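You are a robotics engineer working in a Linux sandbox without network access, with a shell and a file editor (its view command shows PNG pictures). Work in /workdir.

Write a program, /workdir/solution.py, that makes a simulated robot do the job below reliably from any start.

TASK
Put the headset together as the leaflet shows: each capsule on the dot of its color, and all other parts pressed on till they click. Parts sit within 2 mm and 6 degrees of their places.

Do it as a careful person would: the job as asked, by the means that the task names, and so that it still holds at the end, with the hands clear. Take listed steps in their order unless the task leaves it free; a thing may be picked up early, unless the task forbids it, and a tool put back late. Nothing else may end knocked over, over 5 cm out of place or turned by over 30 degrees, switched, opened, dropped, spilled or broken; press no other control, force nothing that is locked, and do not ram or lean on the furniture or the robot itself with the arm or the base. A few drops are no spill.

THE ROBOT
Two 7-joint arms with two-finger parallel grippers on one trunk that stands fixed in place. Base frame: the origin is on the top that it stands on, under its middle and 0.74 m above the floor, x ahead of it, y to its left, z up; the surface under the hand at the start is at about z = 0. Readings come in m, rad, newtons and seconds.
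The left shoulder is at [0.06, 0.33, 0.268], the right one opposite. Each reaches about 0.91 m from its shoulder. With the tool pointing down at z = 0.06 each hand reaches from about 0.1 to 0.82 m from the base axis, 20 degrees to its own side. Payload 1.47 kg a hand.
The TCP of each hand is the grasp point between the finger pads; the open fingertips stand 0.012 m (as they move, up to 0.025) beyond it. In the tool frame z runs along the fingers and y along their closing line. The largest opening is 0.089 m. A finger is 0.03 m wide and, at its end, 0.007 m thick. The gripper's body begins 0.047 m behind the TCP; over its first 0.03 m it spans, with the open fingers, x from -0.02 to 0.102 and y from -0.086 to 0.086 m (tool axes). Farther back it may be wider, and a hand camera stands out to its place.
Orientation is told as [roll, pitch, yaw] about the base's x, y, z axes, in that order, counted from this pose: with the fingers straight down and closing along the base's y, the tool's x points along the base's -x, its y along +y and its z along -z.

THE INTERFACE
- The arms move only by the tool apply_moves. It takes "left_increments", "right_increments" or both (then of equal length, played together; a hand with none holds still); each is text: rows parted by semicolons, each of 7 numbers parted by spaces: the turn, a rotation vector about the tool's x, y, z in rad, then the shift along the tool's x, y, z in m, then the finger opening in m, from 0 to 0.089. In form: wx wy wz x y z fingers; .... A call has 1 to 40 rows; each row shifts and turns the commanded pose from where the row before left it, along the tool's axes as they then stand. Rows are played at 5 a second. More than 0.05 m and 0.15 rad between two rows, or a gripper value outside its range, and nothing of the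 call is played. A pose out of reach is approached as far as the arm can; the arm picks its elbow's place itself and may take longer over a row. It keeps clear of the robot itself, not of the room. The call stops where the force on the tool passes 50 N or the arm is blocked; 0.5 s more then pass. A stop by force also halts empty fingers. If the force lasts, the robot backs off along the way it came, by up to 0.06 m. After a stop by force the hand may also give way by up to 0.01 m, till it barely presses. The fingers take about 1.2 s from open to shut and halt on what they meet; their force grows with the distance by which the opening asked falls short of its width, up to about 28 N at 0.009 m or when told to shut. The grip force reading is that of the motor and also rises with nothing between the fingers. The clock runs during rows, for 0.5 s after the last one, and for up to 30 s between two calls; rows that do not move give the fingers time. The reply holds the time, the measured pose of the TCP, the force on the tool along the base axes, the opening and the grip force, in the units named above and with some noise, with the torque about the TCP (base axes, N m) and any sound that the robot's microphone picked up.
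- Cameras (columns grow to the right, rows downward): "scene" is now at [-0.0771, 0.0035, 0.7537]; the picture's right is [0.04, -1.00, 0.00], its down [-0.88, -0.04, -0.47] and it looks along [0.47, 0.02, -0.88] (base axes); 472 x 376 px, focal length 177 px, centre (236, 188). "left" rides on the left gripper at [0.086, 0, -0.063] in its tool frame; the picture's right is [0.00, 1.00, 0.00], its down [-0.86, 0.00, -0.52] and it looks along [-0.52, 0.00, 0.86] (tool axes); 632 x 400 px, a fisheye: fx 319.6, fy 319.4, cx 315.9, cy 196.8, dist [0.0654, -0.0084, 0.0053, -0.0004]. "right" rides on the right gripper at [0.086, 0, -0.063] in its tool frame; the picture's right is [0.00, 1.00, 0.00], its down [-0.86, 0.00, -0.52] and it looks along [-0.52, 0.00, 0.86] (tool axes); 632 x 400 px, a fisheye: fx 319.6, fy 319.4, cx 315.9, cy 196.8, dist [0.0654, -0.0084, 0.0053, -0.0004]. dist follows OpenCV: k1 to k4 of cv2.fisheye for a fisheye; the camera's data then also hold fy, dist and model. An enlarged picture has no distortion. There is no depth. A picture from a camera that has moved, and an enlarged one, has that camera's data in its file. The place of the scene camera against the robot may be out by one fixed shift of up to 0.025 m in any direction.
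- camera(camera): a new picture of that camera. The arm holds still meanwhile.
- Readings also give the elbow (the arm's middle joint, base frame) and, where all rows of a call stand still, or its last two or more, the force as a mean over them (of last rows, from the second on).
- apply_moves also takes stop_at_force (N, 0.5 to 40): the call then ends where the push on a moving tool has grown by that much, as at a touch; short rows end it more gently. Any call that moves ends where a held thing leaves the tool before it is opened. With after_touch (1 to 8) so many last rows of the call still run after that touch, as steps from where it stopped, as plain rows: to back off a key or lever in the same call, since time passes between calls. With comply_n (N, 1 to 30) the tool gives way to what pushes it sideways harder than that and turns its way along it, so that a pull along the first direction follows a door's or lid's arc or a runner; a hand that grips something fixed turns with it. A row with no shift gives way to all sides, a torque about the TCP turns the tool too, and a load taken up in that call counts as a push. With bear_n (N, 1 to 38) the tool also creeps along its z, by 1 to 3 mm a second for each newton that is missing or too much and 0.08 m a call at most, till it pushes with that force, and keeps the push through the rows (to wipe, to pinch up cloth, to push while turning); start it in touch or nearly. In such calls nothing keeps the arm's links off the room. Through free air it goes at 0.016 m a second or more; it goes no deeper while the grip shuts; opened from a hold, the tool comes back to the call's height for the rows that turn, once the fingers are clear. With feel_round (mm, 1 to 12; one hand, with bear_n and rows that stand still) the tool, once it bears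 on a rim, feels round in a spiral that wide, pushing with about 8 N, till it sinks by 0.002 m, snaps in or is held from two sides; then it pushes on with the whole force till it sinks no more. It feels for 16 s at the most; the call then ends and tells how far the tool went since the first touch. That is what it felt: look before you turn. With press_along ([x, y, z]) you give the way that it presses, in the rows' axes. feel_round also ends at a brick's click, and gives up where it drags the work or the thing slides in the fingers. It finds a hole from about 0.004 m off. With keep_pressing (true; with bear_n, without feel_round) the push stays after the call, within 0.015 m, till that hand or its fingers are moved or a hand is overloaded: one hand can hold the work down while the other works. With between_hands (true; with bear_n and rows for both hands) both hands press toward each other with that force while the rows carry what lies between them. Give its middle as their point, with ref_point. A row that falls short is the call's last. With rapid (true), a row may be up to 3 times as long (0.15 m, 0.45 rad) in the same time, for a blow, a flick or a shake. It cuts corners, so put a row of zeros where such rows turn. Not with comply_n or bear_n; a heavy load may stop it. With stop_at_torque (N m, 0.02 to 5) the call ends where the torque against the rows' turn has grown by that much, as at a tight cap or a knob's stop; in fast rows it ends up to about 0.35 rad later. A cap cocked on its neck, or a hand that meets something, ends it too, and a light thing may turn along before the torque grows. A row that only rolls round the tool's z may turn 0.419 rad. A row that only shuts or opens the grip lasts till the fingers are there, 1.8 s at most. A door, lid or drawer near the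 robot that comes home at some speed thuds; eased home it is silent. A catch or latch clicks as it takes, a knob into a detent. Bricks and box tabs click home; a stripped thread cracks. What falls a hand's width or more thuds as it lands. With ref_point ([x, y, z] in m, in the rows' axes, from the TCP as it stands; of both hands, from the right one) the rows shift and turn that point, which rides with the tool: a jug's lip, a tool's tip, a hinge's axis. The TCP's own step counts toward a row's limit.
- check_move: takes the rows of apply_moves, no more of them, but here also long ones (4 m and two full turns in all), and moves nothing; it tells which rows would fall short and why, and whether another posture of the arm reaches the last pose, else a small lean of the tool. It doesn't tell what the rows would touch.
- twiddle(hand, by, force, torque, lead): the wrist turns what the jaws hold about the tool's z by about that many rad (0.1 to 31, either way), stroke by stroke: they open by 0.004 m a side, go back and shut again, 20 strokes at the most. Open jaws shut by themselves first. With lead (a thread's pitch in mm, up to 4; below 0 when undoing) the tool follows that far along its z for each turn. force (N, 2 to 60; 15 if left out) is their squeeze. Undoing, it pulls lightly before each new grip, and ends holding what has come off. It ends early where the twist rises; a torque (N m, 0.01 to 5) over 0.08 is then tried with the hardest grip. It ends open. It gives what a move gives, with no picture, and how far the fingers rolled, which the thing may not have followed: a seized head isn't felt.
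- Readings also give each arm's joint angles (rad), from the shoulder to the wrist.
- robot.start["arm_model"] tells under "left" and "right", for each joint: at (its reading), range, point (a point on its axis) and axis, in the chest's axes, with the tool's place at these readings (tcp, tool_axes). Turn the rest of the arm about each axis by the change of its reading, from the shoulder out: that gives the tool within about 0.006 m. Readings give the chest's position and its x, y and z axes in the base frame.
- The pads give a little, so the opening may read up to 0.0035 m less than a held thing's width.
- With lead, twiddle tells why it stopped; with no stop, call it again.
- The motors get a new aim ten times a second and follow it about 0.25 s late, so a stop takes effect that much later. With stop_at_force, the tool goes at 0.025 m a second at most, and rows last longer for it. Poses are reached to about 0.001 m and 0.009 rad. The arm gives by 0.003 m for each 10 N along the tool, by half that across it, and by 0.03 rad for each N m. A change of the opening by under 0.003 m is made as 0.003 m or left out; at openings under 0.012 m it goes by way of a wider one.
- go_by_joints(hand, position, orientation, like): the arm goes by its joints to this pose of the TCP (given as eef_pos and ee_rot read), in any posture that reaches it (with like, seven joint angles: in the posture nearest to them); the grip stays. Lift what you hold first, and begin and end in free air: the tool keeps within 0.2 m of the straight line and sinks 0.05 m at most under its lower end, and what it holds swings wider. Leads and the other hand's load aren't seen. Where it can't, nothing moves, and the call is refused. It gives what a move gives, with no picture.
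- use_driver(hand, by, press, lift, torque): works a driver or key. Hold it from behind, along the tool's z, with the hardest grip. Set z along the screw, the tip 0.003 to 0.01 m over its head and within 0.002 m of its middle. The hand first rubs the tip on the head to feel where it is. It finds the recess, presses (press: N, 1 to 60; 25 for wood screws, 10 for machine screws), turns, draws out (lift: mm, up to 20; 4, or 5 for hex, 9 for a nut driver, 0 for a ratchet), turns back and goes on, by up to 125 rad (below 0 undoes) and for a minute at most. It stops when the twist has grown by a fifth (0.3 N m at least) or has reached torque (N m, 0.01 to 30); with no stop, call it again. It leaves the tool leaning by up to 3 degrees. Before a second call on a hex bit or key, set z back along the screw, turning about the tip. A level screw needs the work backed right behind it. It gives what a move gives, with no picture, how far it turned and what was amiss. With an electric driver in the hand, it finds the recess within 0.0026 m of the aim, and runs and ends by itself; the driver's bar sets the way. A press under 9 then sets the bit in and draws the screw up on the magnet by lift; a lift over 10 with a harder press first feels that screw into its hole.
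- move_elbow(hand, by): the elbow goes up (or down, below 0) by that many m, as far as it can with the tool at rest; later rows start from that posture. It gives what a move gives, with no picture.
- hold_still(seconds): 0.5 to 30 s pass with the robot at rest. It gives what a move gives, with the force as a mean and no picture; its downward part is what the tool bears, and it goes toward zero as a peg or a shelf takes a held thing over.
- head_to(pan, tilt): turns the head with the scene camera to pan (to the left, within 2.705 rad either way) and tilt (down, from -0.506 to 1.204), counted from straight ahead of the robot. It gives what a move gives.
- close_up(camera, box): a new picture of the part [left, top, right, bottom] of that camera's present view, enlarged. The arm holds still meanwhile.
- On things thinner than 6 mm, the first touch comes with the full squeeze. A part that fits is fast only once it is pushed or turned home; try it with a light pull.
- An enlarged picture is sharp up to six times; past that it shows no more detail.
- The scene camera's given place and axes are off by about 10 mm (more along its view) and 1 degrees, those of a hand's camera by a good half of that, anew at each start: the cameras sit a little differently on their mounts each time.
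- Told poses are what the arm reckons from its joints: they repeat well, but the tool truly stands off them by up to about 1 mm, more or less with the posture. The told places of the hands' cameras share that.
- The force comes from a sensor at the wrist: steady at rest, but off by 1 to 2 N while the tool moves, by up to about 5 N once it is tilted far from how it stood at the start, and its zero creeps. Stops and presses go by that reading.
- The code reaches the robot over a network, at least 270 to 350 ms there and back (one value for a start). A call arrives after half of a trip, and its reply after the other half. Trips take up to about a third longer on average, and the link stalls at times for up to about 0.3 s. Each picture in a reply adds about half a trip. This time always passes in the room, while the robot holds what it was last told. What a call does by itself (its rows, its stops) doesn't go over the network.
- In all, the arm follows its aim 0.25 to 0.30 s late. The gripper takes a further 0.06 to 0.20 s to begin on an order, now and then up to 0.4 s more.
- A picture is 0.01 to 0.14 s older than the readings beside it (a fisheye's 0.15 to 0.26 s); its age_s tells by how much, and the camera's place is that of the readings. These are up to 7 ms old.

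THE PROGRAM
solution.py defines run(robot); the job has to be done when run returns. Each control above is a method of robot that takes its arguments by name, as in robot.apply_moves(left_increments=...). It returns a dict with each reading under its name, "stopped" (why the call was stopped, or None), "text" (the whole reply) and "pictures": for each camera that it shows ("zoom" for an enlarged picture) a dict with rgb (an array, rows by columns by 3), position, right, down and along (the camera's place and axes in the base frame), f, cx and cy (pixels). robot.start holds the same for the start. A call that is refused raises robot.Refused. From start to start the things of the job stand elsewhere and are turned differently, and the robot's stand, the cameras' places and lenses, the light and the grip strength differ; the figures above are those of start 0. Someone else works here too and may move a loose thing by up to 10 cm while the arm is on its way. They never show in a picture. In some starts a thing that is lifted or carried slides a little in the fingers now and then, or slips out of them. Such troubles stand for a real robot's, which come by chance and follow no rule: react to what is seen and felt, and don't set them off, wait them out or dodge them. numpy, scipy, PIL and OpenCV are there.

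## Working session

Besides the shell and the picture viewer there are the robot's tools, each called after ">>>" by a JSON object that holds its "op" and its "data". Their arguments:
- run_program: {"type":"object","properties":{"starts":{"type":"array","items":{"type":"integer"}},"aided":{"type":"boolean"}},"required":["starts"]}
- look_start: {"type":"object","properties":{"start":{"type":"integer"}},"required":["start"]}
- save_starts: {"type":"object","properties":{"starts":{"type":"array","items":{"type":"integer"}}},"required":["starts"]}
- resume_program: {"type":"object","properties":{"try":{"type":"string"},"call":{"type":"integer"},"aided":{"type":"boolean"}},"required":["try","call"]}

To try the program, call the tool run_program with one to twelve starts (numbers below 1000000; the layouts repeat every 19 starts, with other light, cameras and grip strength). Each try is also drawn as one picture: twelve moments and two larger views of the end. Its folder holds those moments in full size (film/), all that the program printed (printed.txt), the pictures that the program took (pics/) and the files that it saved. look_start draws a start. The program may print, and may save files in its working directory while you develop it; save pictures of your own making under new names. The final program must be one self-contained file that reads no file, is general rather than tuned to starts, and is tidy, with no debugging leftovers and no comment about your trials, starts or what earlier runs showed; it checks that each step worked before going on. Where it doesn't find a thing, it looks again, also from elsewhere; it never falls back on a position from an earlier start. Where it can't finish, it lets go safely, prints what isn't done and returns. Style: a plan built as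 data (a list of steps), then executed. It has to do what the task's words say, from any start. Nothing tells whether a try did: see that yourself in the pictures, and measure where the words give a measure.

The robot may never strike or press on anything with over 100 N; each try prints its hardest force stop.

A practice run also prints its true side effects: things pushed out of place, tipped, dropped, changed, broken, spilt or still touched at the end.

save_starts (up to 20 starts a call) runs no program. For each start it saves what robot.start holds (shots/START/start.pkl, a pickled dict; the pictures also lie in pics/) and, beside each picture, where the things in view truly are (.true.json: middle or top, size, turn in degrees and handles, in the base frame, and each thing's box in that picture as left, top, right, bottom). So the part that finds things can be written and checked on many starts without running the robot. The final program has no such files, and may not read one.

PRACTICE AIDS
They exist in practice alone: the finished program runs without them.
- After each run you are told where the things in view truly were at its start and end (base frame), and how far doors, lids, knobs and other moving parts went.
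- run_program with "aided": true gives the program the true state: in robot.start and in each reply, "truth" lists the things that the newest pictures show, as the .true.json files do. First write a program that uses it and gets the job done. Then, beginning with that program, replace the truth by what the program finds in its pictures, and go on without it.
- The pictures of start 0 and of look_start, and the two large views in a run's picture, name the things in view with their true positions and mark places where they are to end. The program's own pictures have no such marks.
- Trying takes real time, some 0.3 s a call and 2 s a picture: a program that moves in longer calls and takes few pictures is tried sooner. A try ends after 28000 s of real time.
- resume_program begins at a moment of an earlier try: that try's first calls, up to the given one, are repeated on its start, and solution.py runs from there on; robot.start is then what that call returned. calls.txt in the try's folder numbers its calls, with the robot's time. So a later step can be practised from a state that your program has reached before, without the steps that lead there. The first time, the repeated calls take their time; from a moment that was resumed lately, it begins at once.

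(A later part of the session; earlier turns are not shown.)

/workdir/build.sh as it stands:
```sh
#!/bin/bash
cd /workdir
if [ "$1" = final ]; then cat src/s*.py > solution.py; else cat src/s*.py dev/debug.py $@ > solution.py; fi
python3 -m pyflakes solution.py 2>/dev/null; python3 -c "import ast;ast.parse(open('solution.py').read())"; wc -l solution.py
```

```bash
cd /workdir; sed -n 1,60p runs/035_start40/log.txt | cut -c1-170
```

```text
[2s c3]    picture 0 left [384.  257.8 313.9] y0.00 open 40.0
[2s c3]    camera left [-83.4   0.8  60.4]
[6s c6]    picture 1 right [388.5 -46.6 295.7] y0.00 open 40.0
[6s c6]    camera right [-87.6  -0.8  66.2]
[6s c6] done: get bearings
[20s c11]    picture 2 right [359.3 -79.6 299.8] y-0.84 t0.54 open 88.4
[20s c11]     found frame q0.71/1599 [276.2 130.    0. ] y-1.64
[20s c11]     found grille q0.67/193 [ 374.5 -105.3   -0. ] y0.00
[20s c11]     found cushion q0.72/172 [104.4  91.1   0. ] y0.00
[20s c11]     found foam q0.91/98 [156.7   2.5   0. ] y-0.00
[20s c11]   missing: ['blue capsule', 'red capsule', 'grille', 'cushion', 'boom']
[45s c19]    picture 3 right [314.9 111.7 299.3] y-0.49 t0.54 open 88.4
[45s c19]     kept frame q0.76/1638 [276.1 129.6  -0. ] y-1.64
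[45s c19]     kept cushion q0.76/174 [105.   90.3   0. ] y0.00
[45s c19]     kept foam q0.94/98 [156.9   2.4   0. ] y-0.00
[45s c19]     found blue capsule q0.81/307 [224.3 261.2  -0. ] y0.00
[45s c19]     found red capsule q0.77/308 [387.4 368.5  -0. ] y-0.00
[45s c19]     found grille q0.65/196 [360.8 273.3   0. ] y-0.00
[45s c19]     found boom q0.74/458 [276.8 361.    0. ] y-1.69
[45s c19]   missing: ['cushion']
[56s c23]    picture 4 left [425.8 463.5 299.2] y-2.79 t0.21 open 88.8
[56s c23]     kept blue capsule q0.73/306 [227.5 258.9  -0. ] y0.00
[56s c23]     kept red capsule q0.65/308 [391.  367.6  -0. ] y-0.00
[56s c23]     kept grille q0.62/198 [364.5 271.    0. ] y-0.00
[56s c23]     kept boom q0.60/452 [279.7 359.5   0. ] y-1.68
[56s c23]   missing: ['cushion']
[63s c27]    picture 5 right [ 267.2 -156.7  300.8] y-0.85 t0.20 open 88.4
[63s c27]     kept grille q0.68/197 [ 375.5 -105.7    0. ] y0.00
[63s c27]   missing: ['cushion']
[77s c36]    cannot follow right [148.6 172.3 300. ] y-0.15 t0.54 3 right hand would fall short: row 4, 5 (row 4: the arm would meet the other arm; short by 0.011 m and 0
[77s c37]    cannot follow right [148.6 172.3 300. ] y-0.15 t0.54 5 right hand would fall short: row 9, 10 (row 9: the arm would meet the other arm; short by 0.01 m and 0
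[77s c38]    cannot follow right [148.6 172.3 300. ] y-0.15 t0.54 5 right hand would fall short: row 5, 6 (row 5: the arm would meet the other arm; short by 0.013 m and 0
[82s c42]    picture 6 right [195.4 -96.4 300.1] y-0.49 t0.54 open 88.4
[82s c42]     kept grille q0.67/197 [ 374.3 -106.1    0. ] y0.00
[82s c42]     kept cushion q0.79/174 [104.6  89.9   0. ] y0.00
[82s c42]     kept foam q0.90/90 [156.3   1.5   0. ] y-0.00
[82s c42]     found cushion q0.57/170 [ 295.5 -291.5   -0. ] y-0.00
[82s c42]   missing: []
[82s c42] done: lay out frame
[82s c42]  pick blue capsule [227.5 258.9  -0. ] y0.00
[82s c43]    cannot follow right [227.5 258.9  35.1] y-1.31 4 right hand would fall short: row 5, 6, 7 (row 5: the arm would meet the other arm; short by 0.067 m and 0.0 
[82s c44]    cannot follow right [227.5 258.9  35.1] y-1.31 5 right hand would fall short: row 8, 9, 10 (row 8: the arm would meet the other arm; short by 0.069 m and 0.0
[82s c45]    cannot follow right [227.5 258.9  35.1] y-1.31 5 right hand would fall short: row 6, 7, 8 (row 6: the arm would meet the other arm; short by 0.067 m and 0.0 
[82s c46]    cannot follow right [227.5 258.9  35.1] y-0.26 4 right hand would fall short: row 5, 6, 7 (row 5: the arm would meet the other arm; short by 0.064 m and 0.0 
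[82s c47]    cannot follow right [227.5 258.9  35.1] y-0.26 5 right hand would fall short: row 10, 11, 12 (row 10: the arm would meet the other arm; short by 0.064 m and 
[82s c48]    cannot follow right [227.5 258.9  35.1] y-0.26 5 right hand would fall short: row 6, 7, 8 (row 6: the arm would meet the other arm; short by 0.064 m and 0.0 
[94s c51]   approach right cost 6.7 [227.5 258.9  35.1] y-2.62 twist -0.8 reach 612
[96s c53]    picture 7 right [226.7 258.7  79.5] y-2.62 open 41.6
[96s c53]     fit blue capsule r12/250 q0.72/306 [226.1 261.   -0. ] y0.00 moved 2.5
[96s c53] setback at blue capsule onto the blue dot: the blue capsule needs another grip
[96s c53]  shift blue capsule from [226.1 261.   -0. ] y0.00
[96s c53]  pick blue capsule [226.1 261.   -0. ] y0.00
[124s c65]   approach left cost 0.8 [225.  261.6  29.4] y2.62 t0.26 twist -0.1 reach 248
[125s c67]    picture 8 left [226.7 261.7  74.6] y2.61 t0.26 open 42.4
[125s c67]     fit blue capsule r12/250 q0.72/294 [226.6 261.   -0. ] y0.00 moved 0.5
[131s c69]    sink 5 N -> False at -0.1 [225.9 261.8  29.3] clicks 0 F[0.3 0.  0.2]
[134s c72]    picture 9 left [225.9 261.7  29.4] y2.61 t0.26 open 27.6
[134s c72]     fit blue capsule r4/250 q0.73/236 [226.7 261.4  -0. ] y0.00 moved 0.4
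[136s c73]  put down blue capsule near [306.1 301.    0. ] y0.00
[141s c76]   approach left cost 0.8 [305.3 301.   29.4] y2.88 t0.26 twist -0.1 reach 316
```

```bash
cd /workdir; ./build.sh
```

```text
1779 solution.py
```

>>> {"op": "run_program", "data": {"starts": [57,39,59,71,72,73,74,75,48,50,43,47]}}

```text
start 57: the program ran to its end; ended at 717 s after 426 calls; force stops 0; side effects: none; picture: runs/036_start57/film.png
truly, at the start (base frame, m): headset frame middle [0.395, 0.019, 0.009], turned -89.0 degrees; blue speaker capsule middle [0.187, -0.134, 0.009], turned 113.0 degrees; red speaker capsule middle [0.255, 0.237, 0.009], turned 66.0 degrees; speaker grille middle [0.327, -0.118, 0.008], turned 78.0 degrees; ear cushion middle [0.335, 0.202, 0.008], turned -130.0 degrees; speaker grille middle [0.48, -0.251, 0.008], turned -62.0 degrees; ear cushion middle [0.16, -0.242, 0.008], turned -151.0 degrees; microphone boom middle [0.5, 0.349, 0.012], turned -83.0 degrees; foam windscreen middle [0.373, -0.193, 0.012], turned 4.0 degrees; headset leaflet middle [0.622, 0.022, 0.133], turned -90.0 degrees
truly, at the end (base frame, m): headset frame middle [0.405, 0.018, 0.009], turned -89.0 degrees; blue speaker capsule middle [0.34, 0.058, 0.014], turned 68.0 degrees; red speaker capsule middle [0.342, -0.042, 0.014], turned 66.0 degrees; speaker grille middle [0.341, 0.059, 0.018], turned 93.0 degrees; ear cushion middle [0.341, 0.059, 0.027], turned -147.0 degrees; speaker grille middle [0.342, -0.041, 0.018], turned -28.0 degrees; ear cushion middle [0.342, -0.041, 0.027], turned -127.0 degrees; microphone boom middle [0.276, 0.065, 0.015], turned -89.0 degrees; foam windscreen middle [0.24, 0.039, 0.025], turned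 59.0 degrees; headset leaflet middle [0.622, 0.022, 0.133], turned -90.0 degrees
[c91] setback at blue capsule onto the blue dot: the blue capsule has left the fingers
[c198] setback at grille onto the red dot: the grille is not where it was
[c254] setback at cushion onto the blue dot: the grip on the cushion is not right
[c308] setback at cushion onto the red dot: the cushion has left the fingers
[c426] end: 717 s, 59 pictures, real 1046 s, cpu 94

start 39: the program ran to its end; ended at 1097 s after 573 calls; force stops 0; side effects: none; picture: runs/036_start39/film.png
truly, at the start (base frame, m): headset frame middle [0.277, 0.321, 0.009], turned -36.0 degrees; blue speaker capsule middle [0.139, 0.021, 0.009], turned -130.0 degrees; red speaker capsule middle [0.542, 0.321, 0.009], turned 3.0 degrees; speaker grille middle [0.486, 0.367, 0.008], turned 60.0 degrees; ear cushion middle [0.345, 0.619, 0.008], turned 86.0 degrees; speaker grille middle [0.403, 0.089, 0.008], turned 59.0 degrees; ear cushion middle [0.267, -0.056, 0.008], turned -79.0 degrees; microphone boom middle [0.584, 0.413, 0.012], turned -40.0 degrees; headset leaflet middle [0.513, -0.059, 0.133], turned -138.0 degrees
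truly, at the end (base frame, m): headset frame middle [0.33, 0.257, 0.009], turned -3.0 degrees; red speaker capsule middle [0.386, 0.19, 0.014], turned -60.0 degrees; speaker grille middle [0.386, 0.19, 0.018], turned -3.0 degrees; ear cushion middle [0.475, 0.183, 0.008], turned 10.0 degrees; speaker grille middle [0.286, 0.195, 0.018], turned 72.0 degrees; ear cushion middle [0.286, 0.195, 0.027], turned -66.0 degrees; microphone boom middle [0.584, 0.413, 0.012], turned -40.0 degrees; foam windscreen middle [0.038, 0.229, 0.012], turned -171.0 degrees; headset leaflet middle [0.513, -0.059, 0.133], turned -138.0 degrees
[c101] setback at lay out frame: not found: frame
[c264] setback at grille onto the red dot: the grille does not show clearly on the red dot
[c333] setback at cushion onto the red dot: the cushion has slid in the fingers
[c348] setback at cushion onto the red dot: the cushion is not where it was
[c373] setback at cushion onto the red dot: the cushion has slid in the fingers
[c383] setback at cushion onto the red dot: the cushion is not where it was
[c393] setback at cushion onto the red dot: the cushion is not where it was
[c419] setback at cushion onto the red dot: the cushion has left the fingers
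[c522] setback at cushion onto the red dot: the cushion is not where it was
[c532] setback at cushion onto the red dot: the cushion is not where it was
[c561] setback at cushion onto the red dot: the cushion has slid in the fingers
[c571] setback at cushion onto the red dot: the cushion is not where it was
[c571] not done: cushion onto the red dot; boom onto the peg; foam onto the pin; withdraw
[c573] end: 1097 s, 75 pictures, real 1492 s, cpu 194

start 59: the program ran to its end; ended at 776 s after 460 calls; force stops 0; side effects: none; picture: runs/036_start59/film.png
truly, at the start (base frame, m): headset frame middle [0.343, 0.134, 0.009], turned -94.0 degrees; blue speaker capsule middle [0.227, 0.261, 0.009], turned -129.0 degrees; red speaker capsule middle [0.391, 0.369, 0.009], turned 60.0 degrees; speaker grille middle [0.364, 0.273, 0.008], turned -49.0 degrees; ear cushion middle [0.107, 0.09, 0.008], turned 147.0 degrees; speaker grille middle [0.377, -0.107, 0.008], turned 132.0 degrees; ear cushion middle [0.298, -0.294, 0.008], turned 145.0 degrees; microphone boom middle [0.24, 0.339, 0.012], turned -96.0 degrees; foam windscreen middle [0.159, 0.002, 0.012], turned -153.0 degrees; headset leaflet middle [0.59, 0.072, 0.133], turned -86.0 degrees
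truly, at the end (base frame, m): headset frame middle [0.344, 0.129, 0.009], turned -94.0 degrees; blue speaker capsule middle [0.282, 0.175, 0.014], turned -133.0 degrees; red speaker capsule middle [0.276, 0.075, 0.014], turned 12.0 degrees; speaker grille middle [0.283, 0.175, 0.018], turned -67.0 degrees; ear cushion middle [0.283, 0.175, 0.027], turned 112.0 degrees; speaker grille middle [0.276, 0.075, 0.018], turned 143.0 degrees; ear cushion middle [0.276, 0.075, 0.027], turned -143.0 degrees; microphone boom middle [0.22, 0.186, 0.015], turned -93.0 degrees; foam windscreen middle [0.181, 0.163, 0.025], turned -123.0 degrees
[c252] setback at cushion onto the red dot: the cushion has slid in the fingers
[c262] setback at cushion onto the red dot: the cushion is not where it was
[c370] setback at boom onto the peg: the boom has left the fingers
[c460] end: 776 s, 58 pictures, real 1189 s, cpu 93

start 71: the program ran to its end; ended at 734 s after 421 calls; force stops 0; side effects: none; picture: runs/036_start71/film.png
truly, at the start (base frame, m): headset frame middle [0.408, 0.072, 0.009], turned 179.0 degrees; blue speaker capsule middle [0.313, -0.083, 0.009], turned -16.0 degrees; red speaker capsule middle [0.213, -0.003, 0.009], turned -144.0 degrees; speaker grille middle [0.217, 0.217, 0.008], turned 93.0 degrees; ear cushion middle [0.32, 0.331, 0.008], turned 100.0 degrees; speaker grille middle [0.339, -0.194, 0.008], turned 98.0 degrees; ear cushion middle [0.413, -0.108, 0.008], turned 138.0 degrees; microphone boom middle [0.359, 0.509, 0.012], turned -35.0 degrees; foam windscreen middle [0.242, -0.252, 0.012], turned -176.0 degrees; headset leaflet middle [0.637, 0.052, 0.133], turned -97.0 degrees
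truly, at the end (base frame, m): headset frame middle [0.419, 0.079, 0.009], turned 179.0 degrees; blue speaker capsule middle [0.461, 0.143, 0.014], turned 1.0 degrees; red speaker capsule middle [0.361, 0.145, 0.014], turned -115.0 degrees; speaker grille middle [0.461, 0.143, 0.018], turned 151.0 degrees; ear cushion middle [0.461, 0.143, 0.027], turned 25.0 degrees; speaker grille middle [0.361, 0.144, 0.018], turned 127.0 degrees; ear cushion middle [0.361, 0.144, 0.027], turned 154.0 degrees; microphone boom middle [0.47, 0.207, 0.015], turned 179.0 degrees; foam windscreen middle [0.444, 0.244, 0.025], turned -118.0 degrees; headset leaflet middle [0.637, 0.052, 0.133], turned -97.0 degrees
[c83] setback at blue capsule onto the blue dot: the blue capsule has slid in the fingers
[c242] setback at cushion onto the blue dot: the grip on the cushion is not right
[c311] setback at cushion onto the red dot: the cushion does not show clearly on the red dot
[c329] setback at boom onto the peg: the boom is not where it was
[c421] end: 734 s, 54 pictures, real 1030 s, cpu 89

start 72: the program ran to its end; ended at 531 s after 313 calls; force stops 0; side effects: none; picture: runs/036_start72/film.png
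truly, at the start (base frame, m): headset frame middle [0.388, 0.043, 0.009], turned -98.0 degrees; blue speaker capsule middle [0.334, -0.273, 0.009], turned -104.0 degrees; red speaker capsule middle [0.242, -0.013, 0.009], turned -23.0 degrees; speaker grille middle [0.409, 0.188, 0.008], turned 60.0 degrees; ear cushion middle [0.339, 0.357, 0.008], turned -53.0 degrees; speaker grille middle [0.426, -0.197, 0.008], turned 102.0 degrees; ear cushion middle [0.484, -0.117, 0.008], turned 22.0 degrees; microphone boom middle [0.209, 0.334, 0.012], turned -4.0 degrees; foam windscreen middle [0.193, -0.022, 0.012], turned -81.0 degrees; headset leaflet middle [0.65, 0.124, 0.133], turned -86.0 degrees
truly, at the end (base frame, m): headset frame middle [0.395, 0.041, 0.009], turned -97.0 degrees; red speaker capsule middle [0.324, -0.009, 0.014], turned -30.0 degrees; speaker grille middle [0.336, 0.09, 0.018], turned 38.0 degrees; ear cushion middle [0.324, -0.01, 0.027], turned -105.0 degrees; speaker grille middle [0.324, -0.01, 0.018], turned 110.0 degrees; ear cushion middle [0.336, 0.09, 0.027], turned 60.0 degrees; microphone boom middle [0.273, 0.105, 0.015], turned -97.0 degrees; foam windscreen middle [0.234, 0.084, 0.025], turned -59.0 degrees; headset leaflet middle [0.65, 0.124, 0.133], turned -86.0 degrees
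[c313] end: 531 s, 42 pictures, real 772 s, cpu 43

start 73: the program ran to its end; ended at 624 s after 357 calls; force stops 0; side effects: none; picture: runs/036_start73/film.png
truly, at the start (base frame, m): headset frame middle [0.353, -0.07, 0.009], turned 179.0 degrees; blue speaker capsule middle [0.225, -0.275, 0.009], turned 144.0 degrees; red speaker capsule middle [0.187, 0.072, 0.009], turned -20.0 degrees; speaker grille middle [0.498, 0.077, 0.008], turned 82.0 degrees; ear cushion middle [0.463, 0.209, 0.008], turned 26.0 degrees; speaker grille middle [0.36, -0.274, 0.008], turned 42.0 degrees; ear cushion middle [0.156, -0.056, 0.008], turned -48.0 degrees; microphone boom middle [0.314, 0.282, 0.012], turned -57.0 degrees; foam windscreen middle [0.447, -0.258, 0.012], turned 6.0 degrees; headset leaflet middle [0.652, 0.031, 0.133], turned -91.0 degrees
truly, at the end (base frame, m): headset frame middle [0.366, -0.07, 0.009], turned 179.0 degrees; blue speaker capsule middle [0.408, -0.007, 0.014], turned -172.0 degrees; red speaker capsule middle [0.309, -0.005, 0.014], turned 58.0 degrees; speaker grille middle [0.409, -0.007, 0.018], turned 21.0 degrees; ear cushion middle [0.409, -0.007, 0.027], turned -6.0 degrees; speaker grille middle [0.309, -0.005, 0.018], turned 86.0 degrees; ear cushion middle [0.309, -0.005, 0.027], turned -35.0 degrees; microphone boom middle [0.418, 0.057, 0.015], turned 179.0 degrees; foam windscreen middle [0.393, 0.094, 0.025], turned 46.0 degrees; headset leaflet middle [0.652, 0.031, 0.133], turned -91.0 degrees
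[c85] setback at red capsule onto the red dot: the grip on the red capsule is not right
[c95] setback at red capsule onto the red dot: the red capsule is not where it was
[c357] end: 624 s, 47 pictures, real 908 s, cpu 58

start 74: the program ran to its end; ended at 676 s after 391 calls; force stops 0; side effects: none; picture: runs/036_start74/film.png
truly, at the start (base frame, m): headset frame middle [0.343, 0.004, 0.009], turned 165.0 degrees; blue speaker capsule middle [0.195, -0.2, 0.009], turned 112.0 degrees; red speaker capsule middle [0.187, -0.051, 0.009], turned 58.0 degrees; speaker grille middle [0.429, 0.187, 0.008], turned 10.0 degrees; ear cushion middle [0.245, 0.181, 0.008], turned 45.0 degrees; speaker grille middle [0.169, 0.065, 0.008], turned 161.0 degrees; ear cushion middle [0.345, -0.181, 0.008], turned 39.0 degrees; microphone boom middle [0.118, 0.22, 0.012], turned -6.0 degrees; foam windscreen middle [0.125, -0.156, 0.012], turned 53.0 degrees; headset leaflet middle [0.605, -0.104, 0.133], turned -93.0 degrees
truly, at the end (base frame, m): headset frame middle [0.355, -0.001, 0.009], turned 163.0 degrees; blue speaker capsule middle [0.413, 0.048, 0.014], turned 126.0 degrees; red speaker capsule middle [0.317, 0.077, 0.014], turned 42.0 degrees; speaker grille middle [0.413, 0.048, 0.018], turned -51.0 degrees; ear cushion middle [0.413, 0.048, 0.027], turned 33.0 degrees; speaker grille middle [0.317, 0.077, 0.018], turned 159.0 degrees; ear cushion middle [0.317, 0.077, 0.027], turned 70.0 degrees; microphone boom middle [0.439, 0.108, 0.015], turned 163.0 degrees; foam windscreen middle [0.425, 0.15, 0.025], turned 111.0 degrees; headset leaflet middle [0.605, -0.104, 0.133], turned -93.0 degrees
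[c186] setback at cushion onto the blue dot: the left hand has met something
[c199] setback at cushion onto the blue dot: the cushion is not where it was
[c391] end: 676 s, 47 pictures, real 960 s, cpu 56

start 75: the program ran to its end; ended at 2466 s after 4024 calls; force stops 0; side effects: none; picture: runs/036_start75/film.png
truly, at the start (base frame, m): headset frame middle [0.234, -0.341, 0.009], turned -180.0 degrees; blue speaker capsule middle [0.227, -0.187, 0.009], turned 58.0 degrees; red speaker capsule middle [0.196, 0.109, 0.009], turned 177.0 degrees; speaker grille middle [0.379, 0.078, 0.008], turned 104.0 degrees; ear cushion middle [0.525, 0.128, 0.008], turned -10.0 degrees; speaker grille middle [0.275, -0.044, 0.008], turned -6.0 degrees; ear cushion middle [0.377, -0.308, 0.008], turned 58.0 degrees; microphone boom middle [0.073, 0.141, 0.012], turned -74.0 degrees; foam windscreen middle [0.347, -0.477, 0.012], turned -3.0 degrees; headset leaflet middle [0.586, -0.178, 0.133], turned -90.0 degrees
truly, at the end (base frame, m): headset frame middle [0.242, -0.177, 0.009], turned -179.0 degrees; blue speaker capsule middle [0.282, -0.113, 0.014], turned 59.0 degrees; red speaker capsule middle [0.182, -0.115, 0.014], turned 164.0 degrees; speaker grille middle [0.182, -0.115, 0.018], turned 105.0 degrees; ear cushion middle [0.313, 0.047, 0.008], turned -108.0 degrees; speaker grille middle [0.282, -0.113, 0.018], turned -20.0 degrees; ear cushion middle [0.282, -0.113, 0.027], turned 105.0 degrees; microphone boom middle [0.073, 0.141, 0.012], turned -74.0 degrees; foam windscreen middle [0.347, -0.477, 0.012], turned -3.0 degrees; headset leaflet middle [0.586, -0.178, 0.133], turned -90.0 degrees
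[c33] setback at lay out frame: the frame has left the fingers
[c243] setback at cushion onto the red dot: the cushion has left the fingers
[c255] setback at cushion onto the red dot: the left hand has met something
[c417] setback at cushion onto the red dot: not found: cushion
[c753] setback at cushion onto the red dot: not found: cushion
[c1377] setback at cushion onto the red dot: not found: cushion
[c2145] setback at cushion onto the red dot: not found: cushion
[c2697] setback at cushion onto the red dot: not found: cushion
[c3105] setback at cushion onto the red dot: not found: cushion
[c3330] setback at cushion onto the red dot: not found: cushion
[c4022] setback at cushion onto the red dot: not found: cushion
[c4022] not done: cushion onto the red dot; boom onto the peg; foam onto the pin; withdraw
[c4024] end: 2466 s, 43 pictures, real 4264 s, cpu 451

start 48: the program ran to its end; ended at 766 s after 472 calls; force stops 0; side effects: none; picture: runs/036_start48/film.png
truly, at the start (base frame, m): headset frame middle [0.236, -0.052, 0.009], turned -166.0 degrees; blue speaker capsule middle [-0.009, -0.25, 0.009], turned -30.0 degrees; red speaker capsule middle [0.31, 0.122, 0.009], turned 125.0 degrees; speaker grille middle [0.212, 0.155, 0.008], turned 62.0 degrees; ear cushion middle [0.353, 0.285, 0.008], turned -152.0 degrees; speaker grille middle [0.41, -0.417, 0.008], turned -101.0 degrees; ear cushion middle [0.343, -0.247, 0.008], turned 43.0 degrees; microphone boom middle [0.03, 0.186, 0.012], turned 63.0 degrees; foam windscreen middle [0.145, -0.229, 0.012], turned 173.0 degrees; headset leaflet middle [0.543, -0.036, 0.133], turned -87.0 degrees
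truly, at the end (base frame, m): headset frame middle [0.243, -0.059, 0.009], turned -166.0 degrees; red speaker capsule middle [0.171, -0.01, 0.014], turned 127.0 degrees; speaker grille middle [0.267, 0.013, 0.018], turned 60.0 degrees; ear cushion middle [0.17, -0.01, 0.027], turned 163.0 degrees; speaker grille middle [0.17, -0.01, 0.018], turned 18.0 degrees; ear cushion middle [0.267, 0.013, 0.027], turned 43.0 degrees; microphone boom middle [0.26, 0.078, 0.015], turned -167.0 degrees; foam windscreen middle [0.227, 0.108, 0.025], turned 146.0 degrees; headset leaflet middle [0.543, -0.036, 0.133], turned -87.0 degrees
[c44] setback at blue capsule onto the blue dot: the right hand does not reach down there
[c66] setback at blue capsule onto the blue dot: the right hand did not get through
[c66] setback at blue capsule onto the blue dot: no hand gets there
[c73] setback at blue capsule onto the blue dot: no hand gets there
[c105] setback at blue capsule onto the blue dot: no hand gets there
[c156] setback at red capsule onto the red dot: the red capsule is not where it was
[c357] setback at boom onto the peg: no hand gets there
[c472] end: 766 s, 53 pictures, real 1153 s, cpu 89

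start 50: the program ran to its end; ended at 575 s after 338 calls; force stops 0; side effects: none; picture: runs/036_start50/film.png
truly, at the start (base frame, m): headset frame middle [0.444, 0.52, 0.009], turned -20.0 degrees; blue speaker capsule middle [0.225, 0.145, 0.009], turned 177.0 degrees; red speaker capsule middle [0.267, 0.334, 0.009], turned -56.0 degrees; speaker grille middle [0.245, 0.264, 0.008], turned 93.0 degrees; ear cushion middle [0.638, 0.272, 0.008], turned -30.0 degrees; speaker grille middle [0.483, 0.224, 0.008], turned -23.0 degrees; ear cushion middle [0.321, 0.225, 0.008], turned 126.0 degrees; microphone boom middle [0.559, 0.339, 0.012], turned 50.0 degrees; foam windscreen middle [0.134, 0.014, 0.012], turned 127.0 degrees; headset leaflet middle [0.5, -0.071, 0.133], turned -125.0 degrees
truly, at the end (base frame, m): headset frame middle [0.454, 0.523, 0.009], turned -20.0 degrees; blue speaker capsule middle [0.393, 0.478, 0.014], turned -113.0 degrees; red speaker capsule middle [0.487, 0.442, 0.014], turned 28.0 degrees; speaker grille middle [0.393, 0.478, 0.018], turned 146.0 degrees; ear cushion middle [0.487, 0.443, 0.027], turned -5.0 degrees; speaker grille middle [0.487, 0.443, 0.018], turned -6.0 degrees; ear cushion middle [0.393, 0.478, 0.027], turned 165.0 degrees; microphone boom middle [0.363, 0.42, 0.015], turned -20.0 degrees; foam windscreen middle [0.375, 0.377, 0.025], turned 87.0 degrees; headset leaflet middle [0.5, -0.071, 0.133], turned -125.0 degrees
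[c54] setback at red capsule onto the red dot: the red capsule is not where it was
[c254] setback at boom onto the peg: the boom has slid in the fingers
[c287] setback at boom onto the peg: the boom does not show clearly on the peg
[c338] end: 575 s, 47 pictures, real 867 s, cpu 61

start 43: the program ran to its end; ended at 531 s after 313 calls; force stops 0; side effects: none; picture: runs/036_start43/film.png
truly, at the start (base frame, m): headset frame middle [0.377, -0.092, 0.009], turned -164.0 degrees; blue speaker capsule middle [0.273, 0.065, 0.009], turned 5.0 degrees; red speaker capsule middle [0.295, 0.163, 0.009], turned -159.0 degrees; speaker grille middle [0.375, 0.145, 0.008], turned 18.0 degrees; ear cushion middle [0.201, -0.154, 0.008], turned -104.0 degrees; speaker grille middle [0.28, -0.256, 0.008], turned -97.0 degrees; ear cushion middle [0.337, -0.341, 0.008], turned -171.0 degrees; microphone boom middle [0.171, 0.188, 0.012], turned 136.0 degrees; foam windscreen middle [0.244, -0.407, 0.012], turned -49.0 degrees; headset leaflet middle [0.644, -0.024, 0.133], turned -94.0 degrees
truly, at the end (base frame, m): headset frame middle [0.384, -0.088, 0.009], turned -164.0 degrees; blue speaker capsule middle [0.406, -0.016, 0.014], turned 6.0 degrees; red speaker capsule middle [0.309, -0.043, 0.014], turned 172.0 degrees; speaker grille middle [0.405, -0.015, 0.018], turned 3.0 degrees; ear cushion middle [0.405, -0.015, 0.027], turned -118.0 degrees; speaker grille middle [0.309, -0.043, 0.018], turned -35.0 degrees; ear cushion middle [0.309, -0.043, 0.027], turned -124.0 degrees; microphone boom middle [0.395, 0.049, 0.015], turned -164.0 degrees; foam windscreen middle [0.36, 0.077, 0.025], turned 27.0 degrees; headset leaflet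 middle [0.644, -0.024, 0.133], turned -94.0 degrees
[c313] end: 531 s, 40 pictures, real 753 s, cpu 44

start 47: the program ran to its end; ended at 854 s after 521 calls; force stops 0; side effects: none; picture: runs/036_start47/film.png
truly, at the start (base frame, m): headset frame middle [0.305, 0.015, 0.009], turned -89.0 degrees; blue speaker capsule middle [0.342, -0.286, 0.009], turned -2.0 degrees; red speaker capsule middle [0.13, -0.159, 0.009], turned 15.0 degrees; speaker grille middle [0.473, 0.169, 0.008], turned 126.0 degrees; ear cushion middle [0.013, 0.121, 0.008], turned 106.0 degrees; speaker grille middle [0.26, -0.145, 0.008], turned -163.0 degrees; ear cushion middle [0.172, -0.319, 0.008], turned -83.0 degrees; microphone boom middle [0.111, 0.089, 0.012], turned -94.0 degrees; foam windscreen middle [0.11, -0.073, 0.012], turned 109.0 degrees; headset leaflet middle [0.536, -0.111, 0.133], turned -87.0 degrees
truly, at the end (base frame, m): headset frame middle [0.307, 0.005, 0.009], turned -89.0 degrees; blue speaker capsule middle [0.243, 0.045, 0.014], turned 14.0 degrees; red speaker capsule middle [0.244, -0.055, 0.014], turned -12.0 degrees; speaker grille middle [0.244, -0.055, 0.018], turned 106.0 degrees; ear cushion middle [0.243, 0.045, 0.027], turned -89.0 degrees; speaker grille middle [0.243, 0.045, 0.018], turned -148.0 degrees; ear cushion middle [0.244, -0.055, 0.027], turned -36.0 degrees; microphone boom middle [0.178, 0.052, 0.015], turned -89.0 degrees; foam windscreen middle [0.142, 0.026, 0.025], turned 160.0 degrees; headset leaflet middle [0.536, -0.111, 0.133], turned -87.0 degrees
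[c94] setback at lay out frame: not found: cushion
[c230] setback at grille onto the red dot: the grille is not where it was
[c268] setback at grille onto the red dot: the grille is not where it was
[c326] setback at cushion onto the blue dot: the cushion has left the fingers
[c422] setback at cushion onto the red dot: the frame is not where it was
[c521] end: 854 s, 64 pictures, real 1275 s, cpu 121
```

```bash
cd /workdir; cp -r src /tmp/src_036; awk '/c31[0-9]\]/{f=1} f' runs/036_start39/log.txt | grep -v "cannot follow" | head -120 | cut -c1-150
```

```text
[583s c310] done: cushion onto the blue dot
[583s c310]  pick cushion [345.6 618.2  -0. ] y0.00
[595s c317]   approach left cost 0.7 [345.6 618.2  26.6] y-2.36 twist -0.0 reach 406
[597s c319]    picture 42 left [345.1 618.4  72. ] y-2.35 open 71.3
[597s c319]     fit cushion r12/250 q0.66/174 [345.7 618.2  -0. ] y0.00 moved 0.2
[603s c321]    sink 5 N -> False at -0.2 [345.8 618.1  26.4] clicks 0 F[0.1 0.3 0.3]
[605s c324]    picture 43 left [345.9 618.2  26.6] y-2.35 open 54.7
[605s c324]     fit cushion r4/250 q0.49/162 [345.7 618.2  -0. ] y0.00 moved 0.1
[608s c325]  place cushion onto the red dot
[620s c332]   approach left cost 1.6 [386.  187.7  45.6] y-2.92 twist 0.6 reach 356
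[620s c333]    picture 44 left [357.  182.   90.9] y-2.92 open 54.4
[620s c333]     load q0.12/161 shift [0.5 0.9 0. ] tilt 0.00
[620s c333] setback at cushion onto the red dot: the cushion has slid in the fingers
[620s c333]  put down cushion near [356.8 182.1  64.3] y-0.56
[626s c336]   approach left cost 5.6 [396.7 101.9  26.6] y2.32 twist -0.2 reach 406
[631s c337]    sink 4 N -> False at 0.1 [397.3 102.2  25.7] clicks 0 F[0.1 0.3 0. ]
[634s c339]  pick cushion [396.8 102.1   0. ] y-1.61
[648s c346]   approach right cost 0.1 [396.8 102.1  26.6] y-2.13 twist 0.1 reach 548
[650s c348]    picture 45 right [396.3 101.2  71.6] y-2.13 open 71.6
[650s c348]     fit cushion r12/250 q0.15/182 [381.4 102.    0. ] y-1.61 moved 15.3
[650s c348] setback at cushion onto the red dot: the cushion is not where it was
[657s c353]    picture 46 right [314.8 112.4 299.9] y-2.09 t0.54 open 88.4
[657s c353]     kept frame q0.76/722 [336.6 193.9  -0. ] y-0.04
[657s c353]     found cushion q0.82/146 [346.7 470.    0. ] y-1.30
[657s c353]       guess q0.82/146 [346.7 470.    0. ] y-1.30 low -0 False True True
[657s c353]       guess q0.55/303 [345.7 468.8  16.8] y0.31 t3.05 low -2 False False True
[657s c353]       guess q0.44/211 [407.4 257.3  28.3] y-0.39 t1.54 low -0 True True False
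[657s c353]       guess q0.45/152 [346.6 464.2  -0. ] y0.44 low -0 False True True
[657s c353]   missing: []
[657s c353]  pick cushion [346.7 470.    0. ] y-1.30
[668s c356]   approach left cost 0.4 [346.7 470.   26.6] y-2.61 twist 0.1 reach 319
[670s c358]    picture 47 left [346.9 470.4  72. ] y-2.61 open 71.3
[670s c358]     fit cushion r12/250 q0.67/174 [346.7 469.5  -0. ] y-1.30 moved 0.5
[676s c360]    sink 5 N -> False at -0.0 [346.6 469.6  26.6] clicks 0 F[-0.3  0.2  0. ]
[678s c363]    picture 48 left [346.5 469.6  26.8] y-2.60 open 54.7
[678s c363]     fit cushion r4/250 q0.50/161 [346.  469.6  -0. ] y-1.30 moved 0.7
[681s c364]  place cushion onto the red dot
[693s c372]   approach left cost 1.7 [387.  191.9  45.8] y-2.91 twist 0.6 reach 355
[693s c373]    picture 49 left [357.7 186.4  90.5] y-2.91 open 54.4
[693s c373]     load q0.09/161 shift [-0.3 -0.2  0. ] tilt 0.00
[693s c373] setback at cushion onto the red dot: the cushion has slid in the fingers
[693s c373]  put down cushion near [357.3 186.5  63.7] y-1.61
[698s c376]   approach left cost 5.8 [397.7 106.5  26.8] y-2.65 twist 1.1 reach 406
[703s c377]    sink 4 N -> False at -0.4 [397.8 107.1  25.4] clicks 0 F[-0.2  0.5  0.1]
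[707s c379]  pick cushion [397.3 106.5   0. ] y-1.34
[709s c381]   approach left cost 0.7 [397.3 106.5  26.6] y-2.65 twist 1.1 reach 405
[710s c383]    picture 50 left [397.2 107.   71.1] y-2.65 open 71.3
[710s c383]     fit cushion r12/250 q0.09/172 [399.4 102.2  -0. ] y-1.34 moved 4.8
[710s c383] setback at cushion onto the red dot: the cushion is not where it was
[717s c388]    picture 51 left [426.4 196.9 300.4] y-2.69 t0.20 open 88.7
[717s c388]     kept frame q0.70/742 [335.8 192.8  -0. ] y-0.04
[717s c388]     found cushion q0.58/378 [364.3 385.7  20.4] y-0.30 t3.12
[717s c388]       guess q0.58/378 [364.3 385.7  20.4] y-0.30 t3.12 low 3 False True True
[717s c388]       guess q0.53/371 [360.7 389.2  14.1] y-0.46 t3.04 low -5 False True True
[717s c388]       guess q0.68/174 [362.4 388.3  -0. ] y-1.70 low -0 False True True
[717s c388]       guess q0.67/174 [362.4 388.3  -0. ] y0.01 low -0 False True True
[717s c388]   missing: []
[717s c388]  pick cushion [364.3 385.7  20.4] y-0.30 t3.12
[731s c391]   approach left cost 14.0 [367.8 391.5  23.7] y-2.08 t0.52 twist 0.9 reach 414
[732s c393]    picture 52 left [366.4 390.8  68.1] y-2.09 t0.53 open 70.7
[732s c393]     free fit cushion r12 q0.32/334 [363.4 389.2  15.8] y2.00 t3.12 low -1.8 moved 6.0
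[732s c393] setback at cushion onto the red dot: the cushion is not where it was
[741s c398]    picture 53 left [426.5 463.5 299.6] y-1.99 t0.20 open 88.7
[741s c398]     kept frame q0.68/658 [336.7 192.2  -0. ] y-0.04
[741s c398]     kept boom q0.61/452 [587.1 456.5  -0. ] y-0.69
[741s c398]     found cushion q0.82/170 [363.3 388.4  -0. ] y-0.00
[741s c398]       guess q0.56/372 [362.3 387.   13.9] y1.99 t3.04 low -5 False True True
[741s c398]       guess q0.82/170 [363.3 388.4  -0. ] y-0.00 low -0 False True True
[741s c398]       guess q0.82/170 [363.3 388.4  -0. ] y-1.28 low -0 False True True
[741s c398]       guess q0.82/170 [363.3 388.4  -0. ] y1.70 low -0 False True True
[741s c398]   missing: []
[741s c398]  pick cushion [363.3 388.4  -0. ] y-0.00
[752s c401]   approach left cost 1.0 [363.3 388.4  26.6] y-2.10 twist 0.9 reach 309
[754s c403]    picture 54 left [362.7 387.2  70.9] y-2.10 open 70.7
[754s c403]     fit cushion r12/250 q0.62/174 [363.2 389.2  -0. ] y-0.00 moved 0.7
[759s c405]    sink 5 N -> False at -0.5 [363.4 388.5  26.1] clicks 0 F[0.4 0.2 0.3]
[762s c406]     ! 1 (left hand): the held thing left the tool | heard None
[764s c409]    picture 55 left [363.3 388.5  26.1] y-2.10 open 54.7
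[764s c409]     fit cushion r4/250 q0.45/162 [363.5 388.6  -0. ] y-0.00 moved 0.6
[767s c410]  place cushion onto the red dot
[773s c414]   approach left cost 2.1 [386.5 190.2  45.1] y-2.92 twist 0.6 reach 355
[773s c415]    picture 56 left [356.8 184.1  90.5] y-2.92 open 54.7
[773s c415]     load q0.56/162 shift [-0.5 -0.3 -0. ] tilt 0.01
[773s c415]     fit frame r12/250 q0.66/343 [336.2 193.1  -0. ] y-0.04 moved 1.2
[773s c415]     fit frame r1/34.7 q0.73/269 [336.2 193.2  -0. ] y-0.04 moved 0.0
[778s c417]    sink 5 N -> False at 0.1 [385.8 191.3  59.2] clicks 0 F[0.1 0.2 0.1]
[779s c418]    lined up [-0.3 -0.5  0.3]
[782s c419]     ! 7 (left hand): the held thing left the tool | heard None
[782s c419] setback at cushion onto the red dot: the cushion has left the fingers
[790s c425]    picture 57 left [426.8 196.7 299.8] y2.79 t0.20 open 88.4
[790s c425]     kept frame q0.60/771 [335.4 192.3  -0. ] y-0.04
[790s c425]     kept boom q0.64/321 [585.5 457.3  -0. ] y-0.69
[790s c425]     found cushion q0.64/154 [381.1 190.8  10.9] y-0.86 t0.11
[790s c425]       guess q0.64/154 [381.1 190.8  10.9] y-0.86 t0.11 low 8 False True True
[790s c425]       guess q0.61/172 [378.2 190.3  18.6] y-0.01 t0.78 low -0 False True True
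[790s c425]       guess q0.59/172 [378.3 191.8  18.2] y-0.41 t0.79 low -1 False True True
[790s c425]       guess q0.62/154 [380.2 190.7   9.4] y-0.43 t0.14 low 5 False True True
[790s c425]   missing: []
[790s c425]  pick cushion [381.1 190.8  10.9] y-0.86 t0.11
[818s c436]   approach right cost 1.6 [382.  190.6  33. ] y-2.43 twist -0.3 reach 612
[819s c438]    picture 58 right [381.3 190.3  77.4] y-2.43 open 71.6
[819s c438]     free fit cushion r12 q0.75/179 [385.  189.9  19.2] y-0.87 low 19.0 moved 8.8
[829s c440]    sink 5 N -> False at 0.0 [385.6 189.6  41.3] clicks 3 F[-0.4 -0.4  0.3]
[831s c443]    picture 59 right [385.6 189.7  41.6] y-2.43 open 55.3
[831s c443]     free fit cushion r4 q0.67/166 [385.5 189.5  19.7] y-0.82 low 19.6 moved 0.8
[835s c444]  put down cushion near [385.  189.9  19.2] y-0.87
[840s c447]   approach right cost 5.6 [465.1 190.1  21.9] y-2.48 twist -0.2 reach 660
[844s c448]    sink 4 N -> True at 1.6 [465.3 189.9  22.5] clicks 3 F[0.  0.  0.7]
[854s c455]    picture 60 right [315.1 112.  299.4] y-2.89 t0.54 open 88.7
[854s c455]     kept frame q0.76/747 [336.4 192.6  -0. ] y-0.05
[854s c455]     found cushion q0.66/378 [466.8 191.3  14.7] y2.84 t2.99
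[854s c455]       guess q0.66/378 [466.8 191.3  14.7] y2.84 t2.99 low -5 False True True
[854s c455]       guess q0.54/431 [466.3 188.3   6.6] y1.12 t2.95 low -15 False True True
[854s c455]       guess q0.82/170 [466.  189.7  -0. ] y-2.55 low -0 False True True
[854s c455]       guess q0.82/170 [466.  189.7  -0. ] y-2.99 low -0 False True True
[854s c455]   missing: []
[854s c455]  pick cushion [466.8 191.3  14.7] y2.84 t2.99
[866s c458]   approach right cost 16.3 [461.9 187.3  22.9] y-2.62 t1.00 twist -0.4 reach 453
[868s c460]    picture 61 right [462.  187.2  67.7] y-2.62 t1.00 open 70.7
[868s c460]     free fit cushion r12 q0.58/438 [465.  190.2  17.4] y0.26 t3.07 low -1.1 moved 2.8
```

```bash
cd /workdir; awk '/c23[0-9]\]/{f=1} f' runs/036_start75/log.txt | head -62 | cut -c1-210
```

```text
[422s c230]    picture 32 left [524.6 127.8  28.1] y-2.35 open 55.6
[422s c230]     fit cushion r4/250 q0.49/164 [524.5 128.4  -0. ] y0.00 moved 0.6
[424s c231]  place cushion onto the red dot
[445s c243]     ! 12 (left hand): the held thing left the tool | heard None
[445s c243] setback at cushion onto the red dot: the cushion has left the fingers
[451s c248]    picture 33 left [358.7  78.7 300.1] y1.64 t0.20 open 88.4
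[451s c248]     found cushion q0.73/393 [275.6  27.6  16.4] y2.61 t3.07
[451s c248]       guess q0.73/393 [275.6  27.6  16.4] y2.61 t3.07 low -2 False True True
[451s c248]       guess q0.72/392 [275.6  27.5  16.5] y2.90 t3.08 low -2 False True True
[451s c248]       guess q0.78/154 [276.5  26.7  -0. ] y-0.01 low -0 False True True
[451s c248]       guess q0.78/154 [276.5  26.7  -0. ] y-0.01 low -0 False True True
[451s c248]   missing: []
[451s c248]  pick cushion [275.6  27.6  16.4] y2.61 t3.07
[466s c251]   approach left cost 15.4 [272.8  27.7  25.2] y2.88 t0.52 twist 0.7 reach 481
[467s c253]    picture 34 left [271.4  27.7  70.1] y2.88 t0.52 open 71.6
[467s c253]     free fit cushion r12 q0.49/352 [275.4  27.9  17.3] y-0.43 t3.12 low -0.1 moved 1.3
[478s c255]     ! 12 (left hand): the force on the tool changed by as much as was asked | heard None
[478s c255]    sink 5 N -> True at 0.5 [278.6  27.9  23.6] clicks 0 F[-0.2  0.2  0.4]
[478s c255] setback at cushion onto the red dot: the left hand has met something
[481s c256]  pick cushion [275.4  27.9  17.3] y-0.43 t3.12
[487s c259]   approach left cost 15.1 [277.2  29.4  23.1] y-2.52 t0.52 twist 1.6 reach 395
[488s c261]    picture 35 left [277.   29.2  68.2] y-2.52 t0.52 open 71.6
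[488s c261]     free fit cushion r12 q0.49/349 [275.4  27.6  17.4] y1.13 t3.12 low 0.0 moved 0.4
[498s c263]    sink 5 N -> False at 0.5 [277.7  29.4  23.7] clicks 0 F[-0.4  0.4 -0.2]
[501s c266]    picture 36 left [279.1  29.4  27. ] y-2.46 t0.52 open 55.6
[501s c266]     free fit cushion r4 q0.47/257 [273.9  25.6  16.7] y0.67 t3.12 low -0.8 moved 2.7
[507s c268]  put down cushion near [275.4  27.6  17.4] y1.13 t3.12
[516s c272]   approach left cost 2.3 [315.1  37.6  36.2] y1.57 t1.00 twist -0.7 reach 262
[520s c273]    sink 4 N -> False at 0.5 [316.1  36.9  35.7] clicks 0 F[-0.6  0.5 -0.2]
[532s c280]    picture 37 left [255.4  -8.2 299.9] y1.29 t0.20 open 88.7
[532s c280]     kept boom q0.76/420 [102.4 174.8  -0. ] y-1.30
[532s c280]     found cushion q0.65/243 [311.   11.5  26.1] y1.54 t1.54
[532s c280]       guess q0.65/243 [311.   11.5  26.1] y1.54 t1.54 low -2 False True True
[532s c280]       guess q0.84/124 [311.7  28.6  23.8] y-1.58 t1.61 low -5 False True True
[532s c280]       guess q0.38/377 [ 281.  -112.5   32.1] y-3.13 t2.96 low 11 False True True
[532s c280]       guess q0.48/154 [ 280.3 -112.4   13.5] y1.28 t0.17 low 9 False True True
[532s c280]   missing: []
[532s c280]  pick cushion [311.   11.5  26.1] y1.54 t1.54
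[545s c283]   approach left cost 1.9 [311.1  31.5  33.8] y1.56 t1.00 twist -0.7 reach 263
[546s c285]    picture 38 left [310.3  30.6  78.5] y1.57 t1.00 open 70.7
[546s c285]     free fit cushion r12 q0.54/121 [313.8  11.5  16.8] y1.43 t1.48 low -11.0 moved 9.3
[554s c287]    sink 5 N -> False at -0.5 [313.8  31.4  24.4] clicks 0 F[-0.4  0.2  0.1]
[557s c290]    picture 39 left [313.7  31.4  24.6] y1.59 t1.00 open 54.4
[557s c290]     free fit cushion r4 q0.52/106 [314.3  12.5  22.8] y1.26 t1.51 low -5.3 moved 5.9
[561s c291]  put down cushion near [313.8  11.5  16.8] y1.43 t1.48
[567s c294]   approach left cost 2.3 [313.7  50.9  26.8] y1.48 t0.51 twist -0.8 reach 476
[572s c295]     ! 19 (left hand): the force on the tool changed by as much as was asked | heard None
[572s c295]    sink 4 N -> True at 1.3 [313.3  50.5  27.1] clicks 0 F[-0.2  1.   0.4]
[575s c298]    cannot follow left [358.8  79.3 300. ] y0.84 t0.54 3 left hand would fall short: row 2 (row 2: joint 5, 6 at its end (1 is at the shoulder); short by 0.013 m and 0.0 rad; another posture of the a
[575s c299]    cannot follow left [358.8  79.3 300. ] y0.84 t0.54 4 left hand would fall short: row 2 (row 2: joint 5, 6 at its end (1 is at the shoulder); short by 0.013 m and 0.0 rad; another posture of the a
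[575s c300]    cannot follow left [358.8  79.3 300. ] y0.84 t0.54 4 left hand would fall short: row 2, 3 (row 2: joint 5, 6 at its end (1 is at the shoulder); short by 0.013 m and 0.0 rad; another posture of th
[575s c301]    cannot follow left [358.8  79.3 300. ] y1.64 t0.54 3 left hand would fall short: row 2 (row 2: joint 5, 6 at its end (1 is at the shoulder); short by 0.013 m and 0.0 rad; another posture of the a
[575s c302]    cannot follow left [358.8  79.3 300. ] y1.64 t0.54 4 left hand would fall short: row 2 (row 2: joint 5, 6 at its end (1 is at the shoulder); short by 0.013 m and 0.0 rad; another posture of the a
[575s c303]    cannot follow left [358.8  79.3 300. ] y1.64 t0.54 4 left hand would fall short: row 2, 3 (row 2: joint 5, 6 at its end (1 is at the shoulder); short by 0.013 m and 0.0 rad; another posture of th
[575s c304]    cannot follow left [255.   -7.7 300. ] y0.49 t0.20 3 left hand would fall short: row 2 (row 2: joint 5, 6 at its end (1 is at the shoulder); short by 0.013 m and 0.0 rad; another posture of the a
[575s c305]    cannot follow left [255.   -7.7 300. ] y0.49 t0.20 4 left hand would fall short: row 2 (row 2: joint 5, 6 at its end (1 is at the shoulder); short by 0.013 m and 0.0 rad; another posture of the a
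[575s c306]    cannot follow left [255.   -7.7 300. ] y0.49 t0.20 4 left hand would fall short: row 2 (row 2: joint 5, 6 at its end (1 is at the shoulder); short by 0.013 m and 0.0 rad; another posture of the a
[575s c307]    cannot follow left [358.8  79.3 300. ] y-3.04 t0.20 3 left hand would fall short: row 2, 3 (row 2: joint 5, 6 at its end (1 is at the shoulder); short by 0.013 m and 0.0 rad; another posture of t
[575s c308]    cannot follow left [358.8  79.3 300. ] y-3.04 t0.20 4 left hand would fall short: row 2, 3 (row 2: joint 5, 6 at its end (1 is at the shoulder); short by 0.013 m and 0.0 rad; another posture of t
[575s c309]    cannot follow left [358.8  79.3 300. ] y-3.04 t0.20 4 left hand would fall short: row 2, 3 (row 2: joint 5, 6 at its end (1 is at the shoulder); short by 0.013 m and 0.0 rad; another posture of t
[575s c310]    cannot follow left [ 315.  -111.7  300. ] y1.29 t0.20 3 left hand would fall short: row 2, 3 (row 2: joint 5, 6 at its end (1 is at the shoulder); short by 0.013 m and 0.0 rad; another posture of
[575s c311]    cannot follow left [ 315.  -111.7  300. ] y1.29 t0.20 4 left hand would fall short: row 2 (row 2: joint 5, 6 at its end (1 is at the shoulder); short by 0.013 m and 0.0 rad; another posture of th
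```

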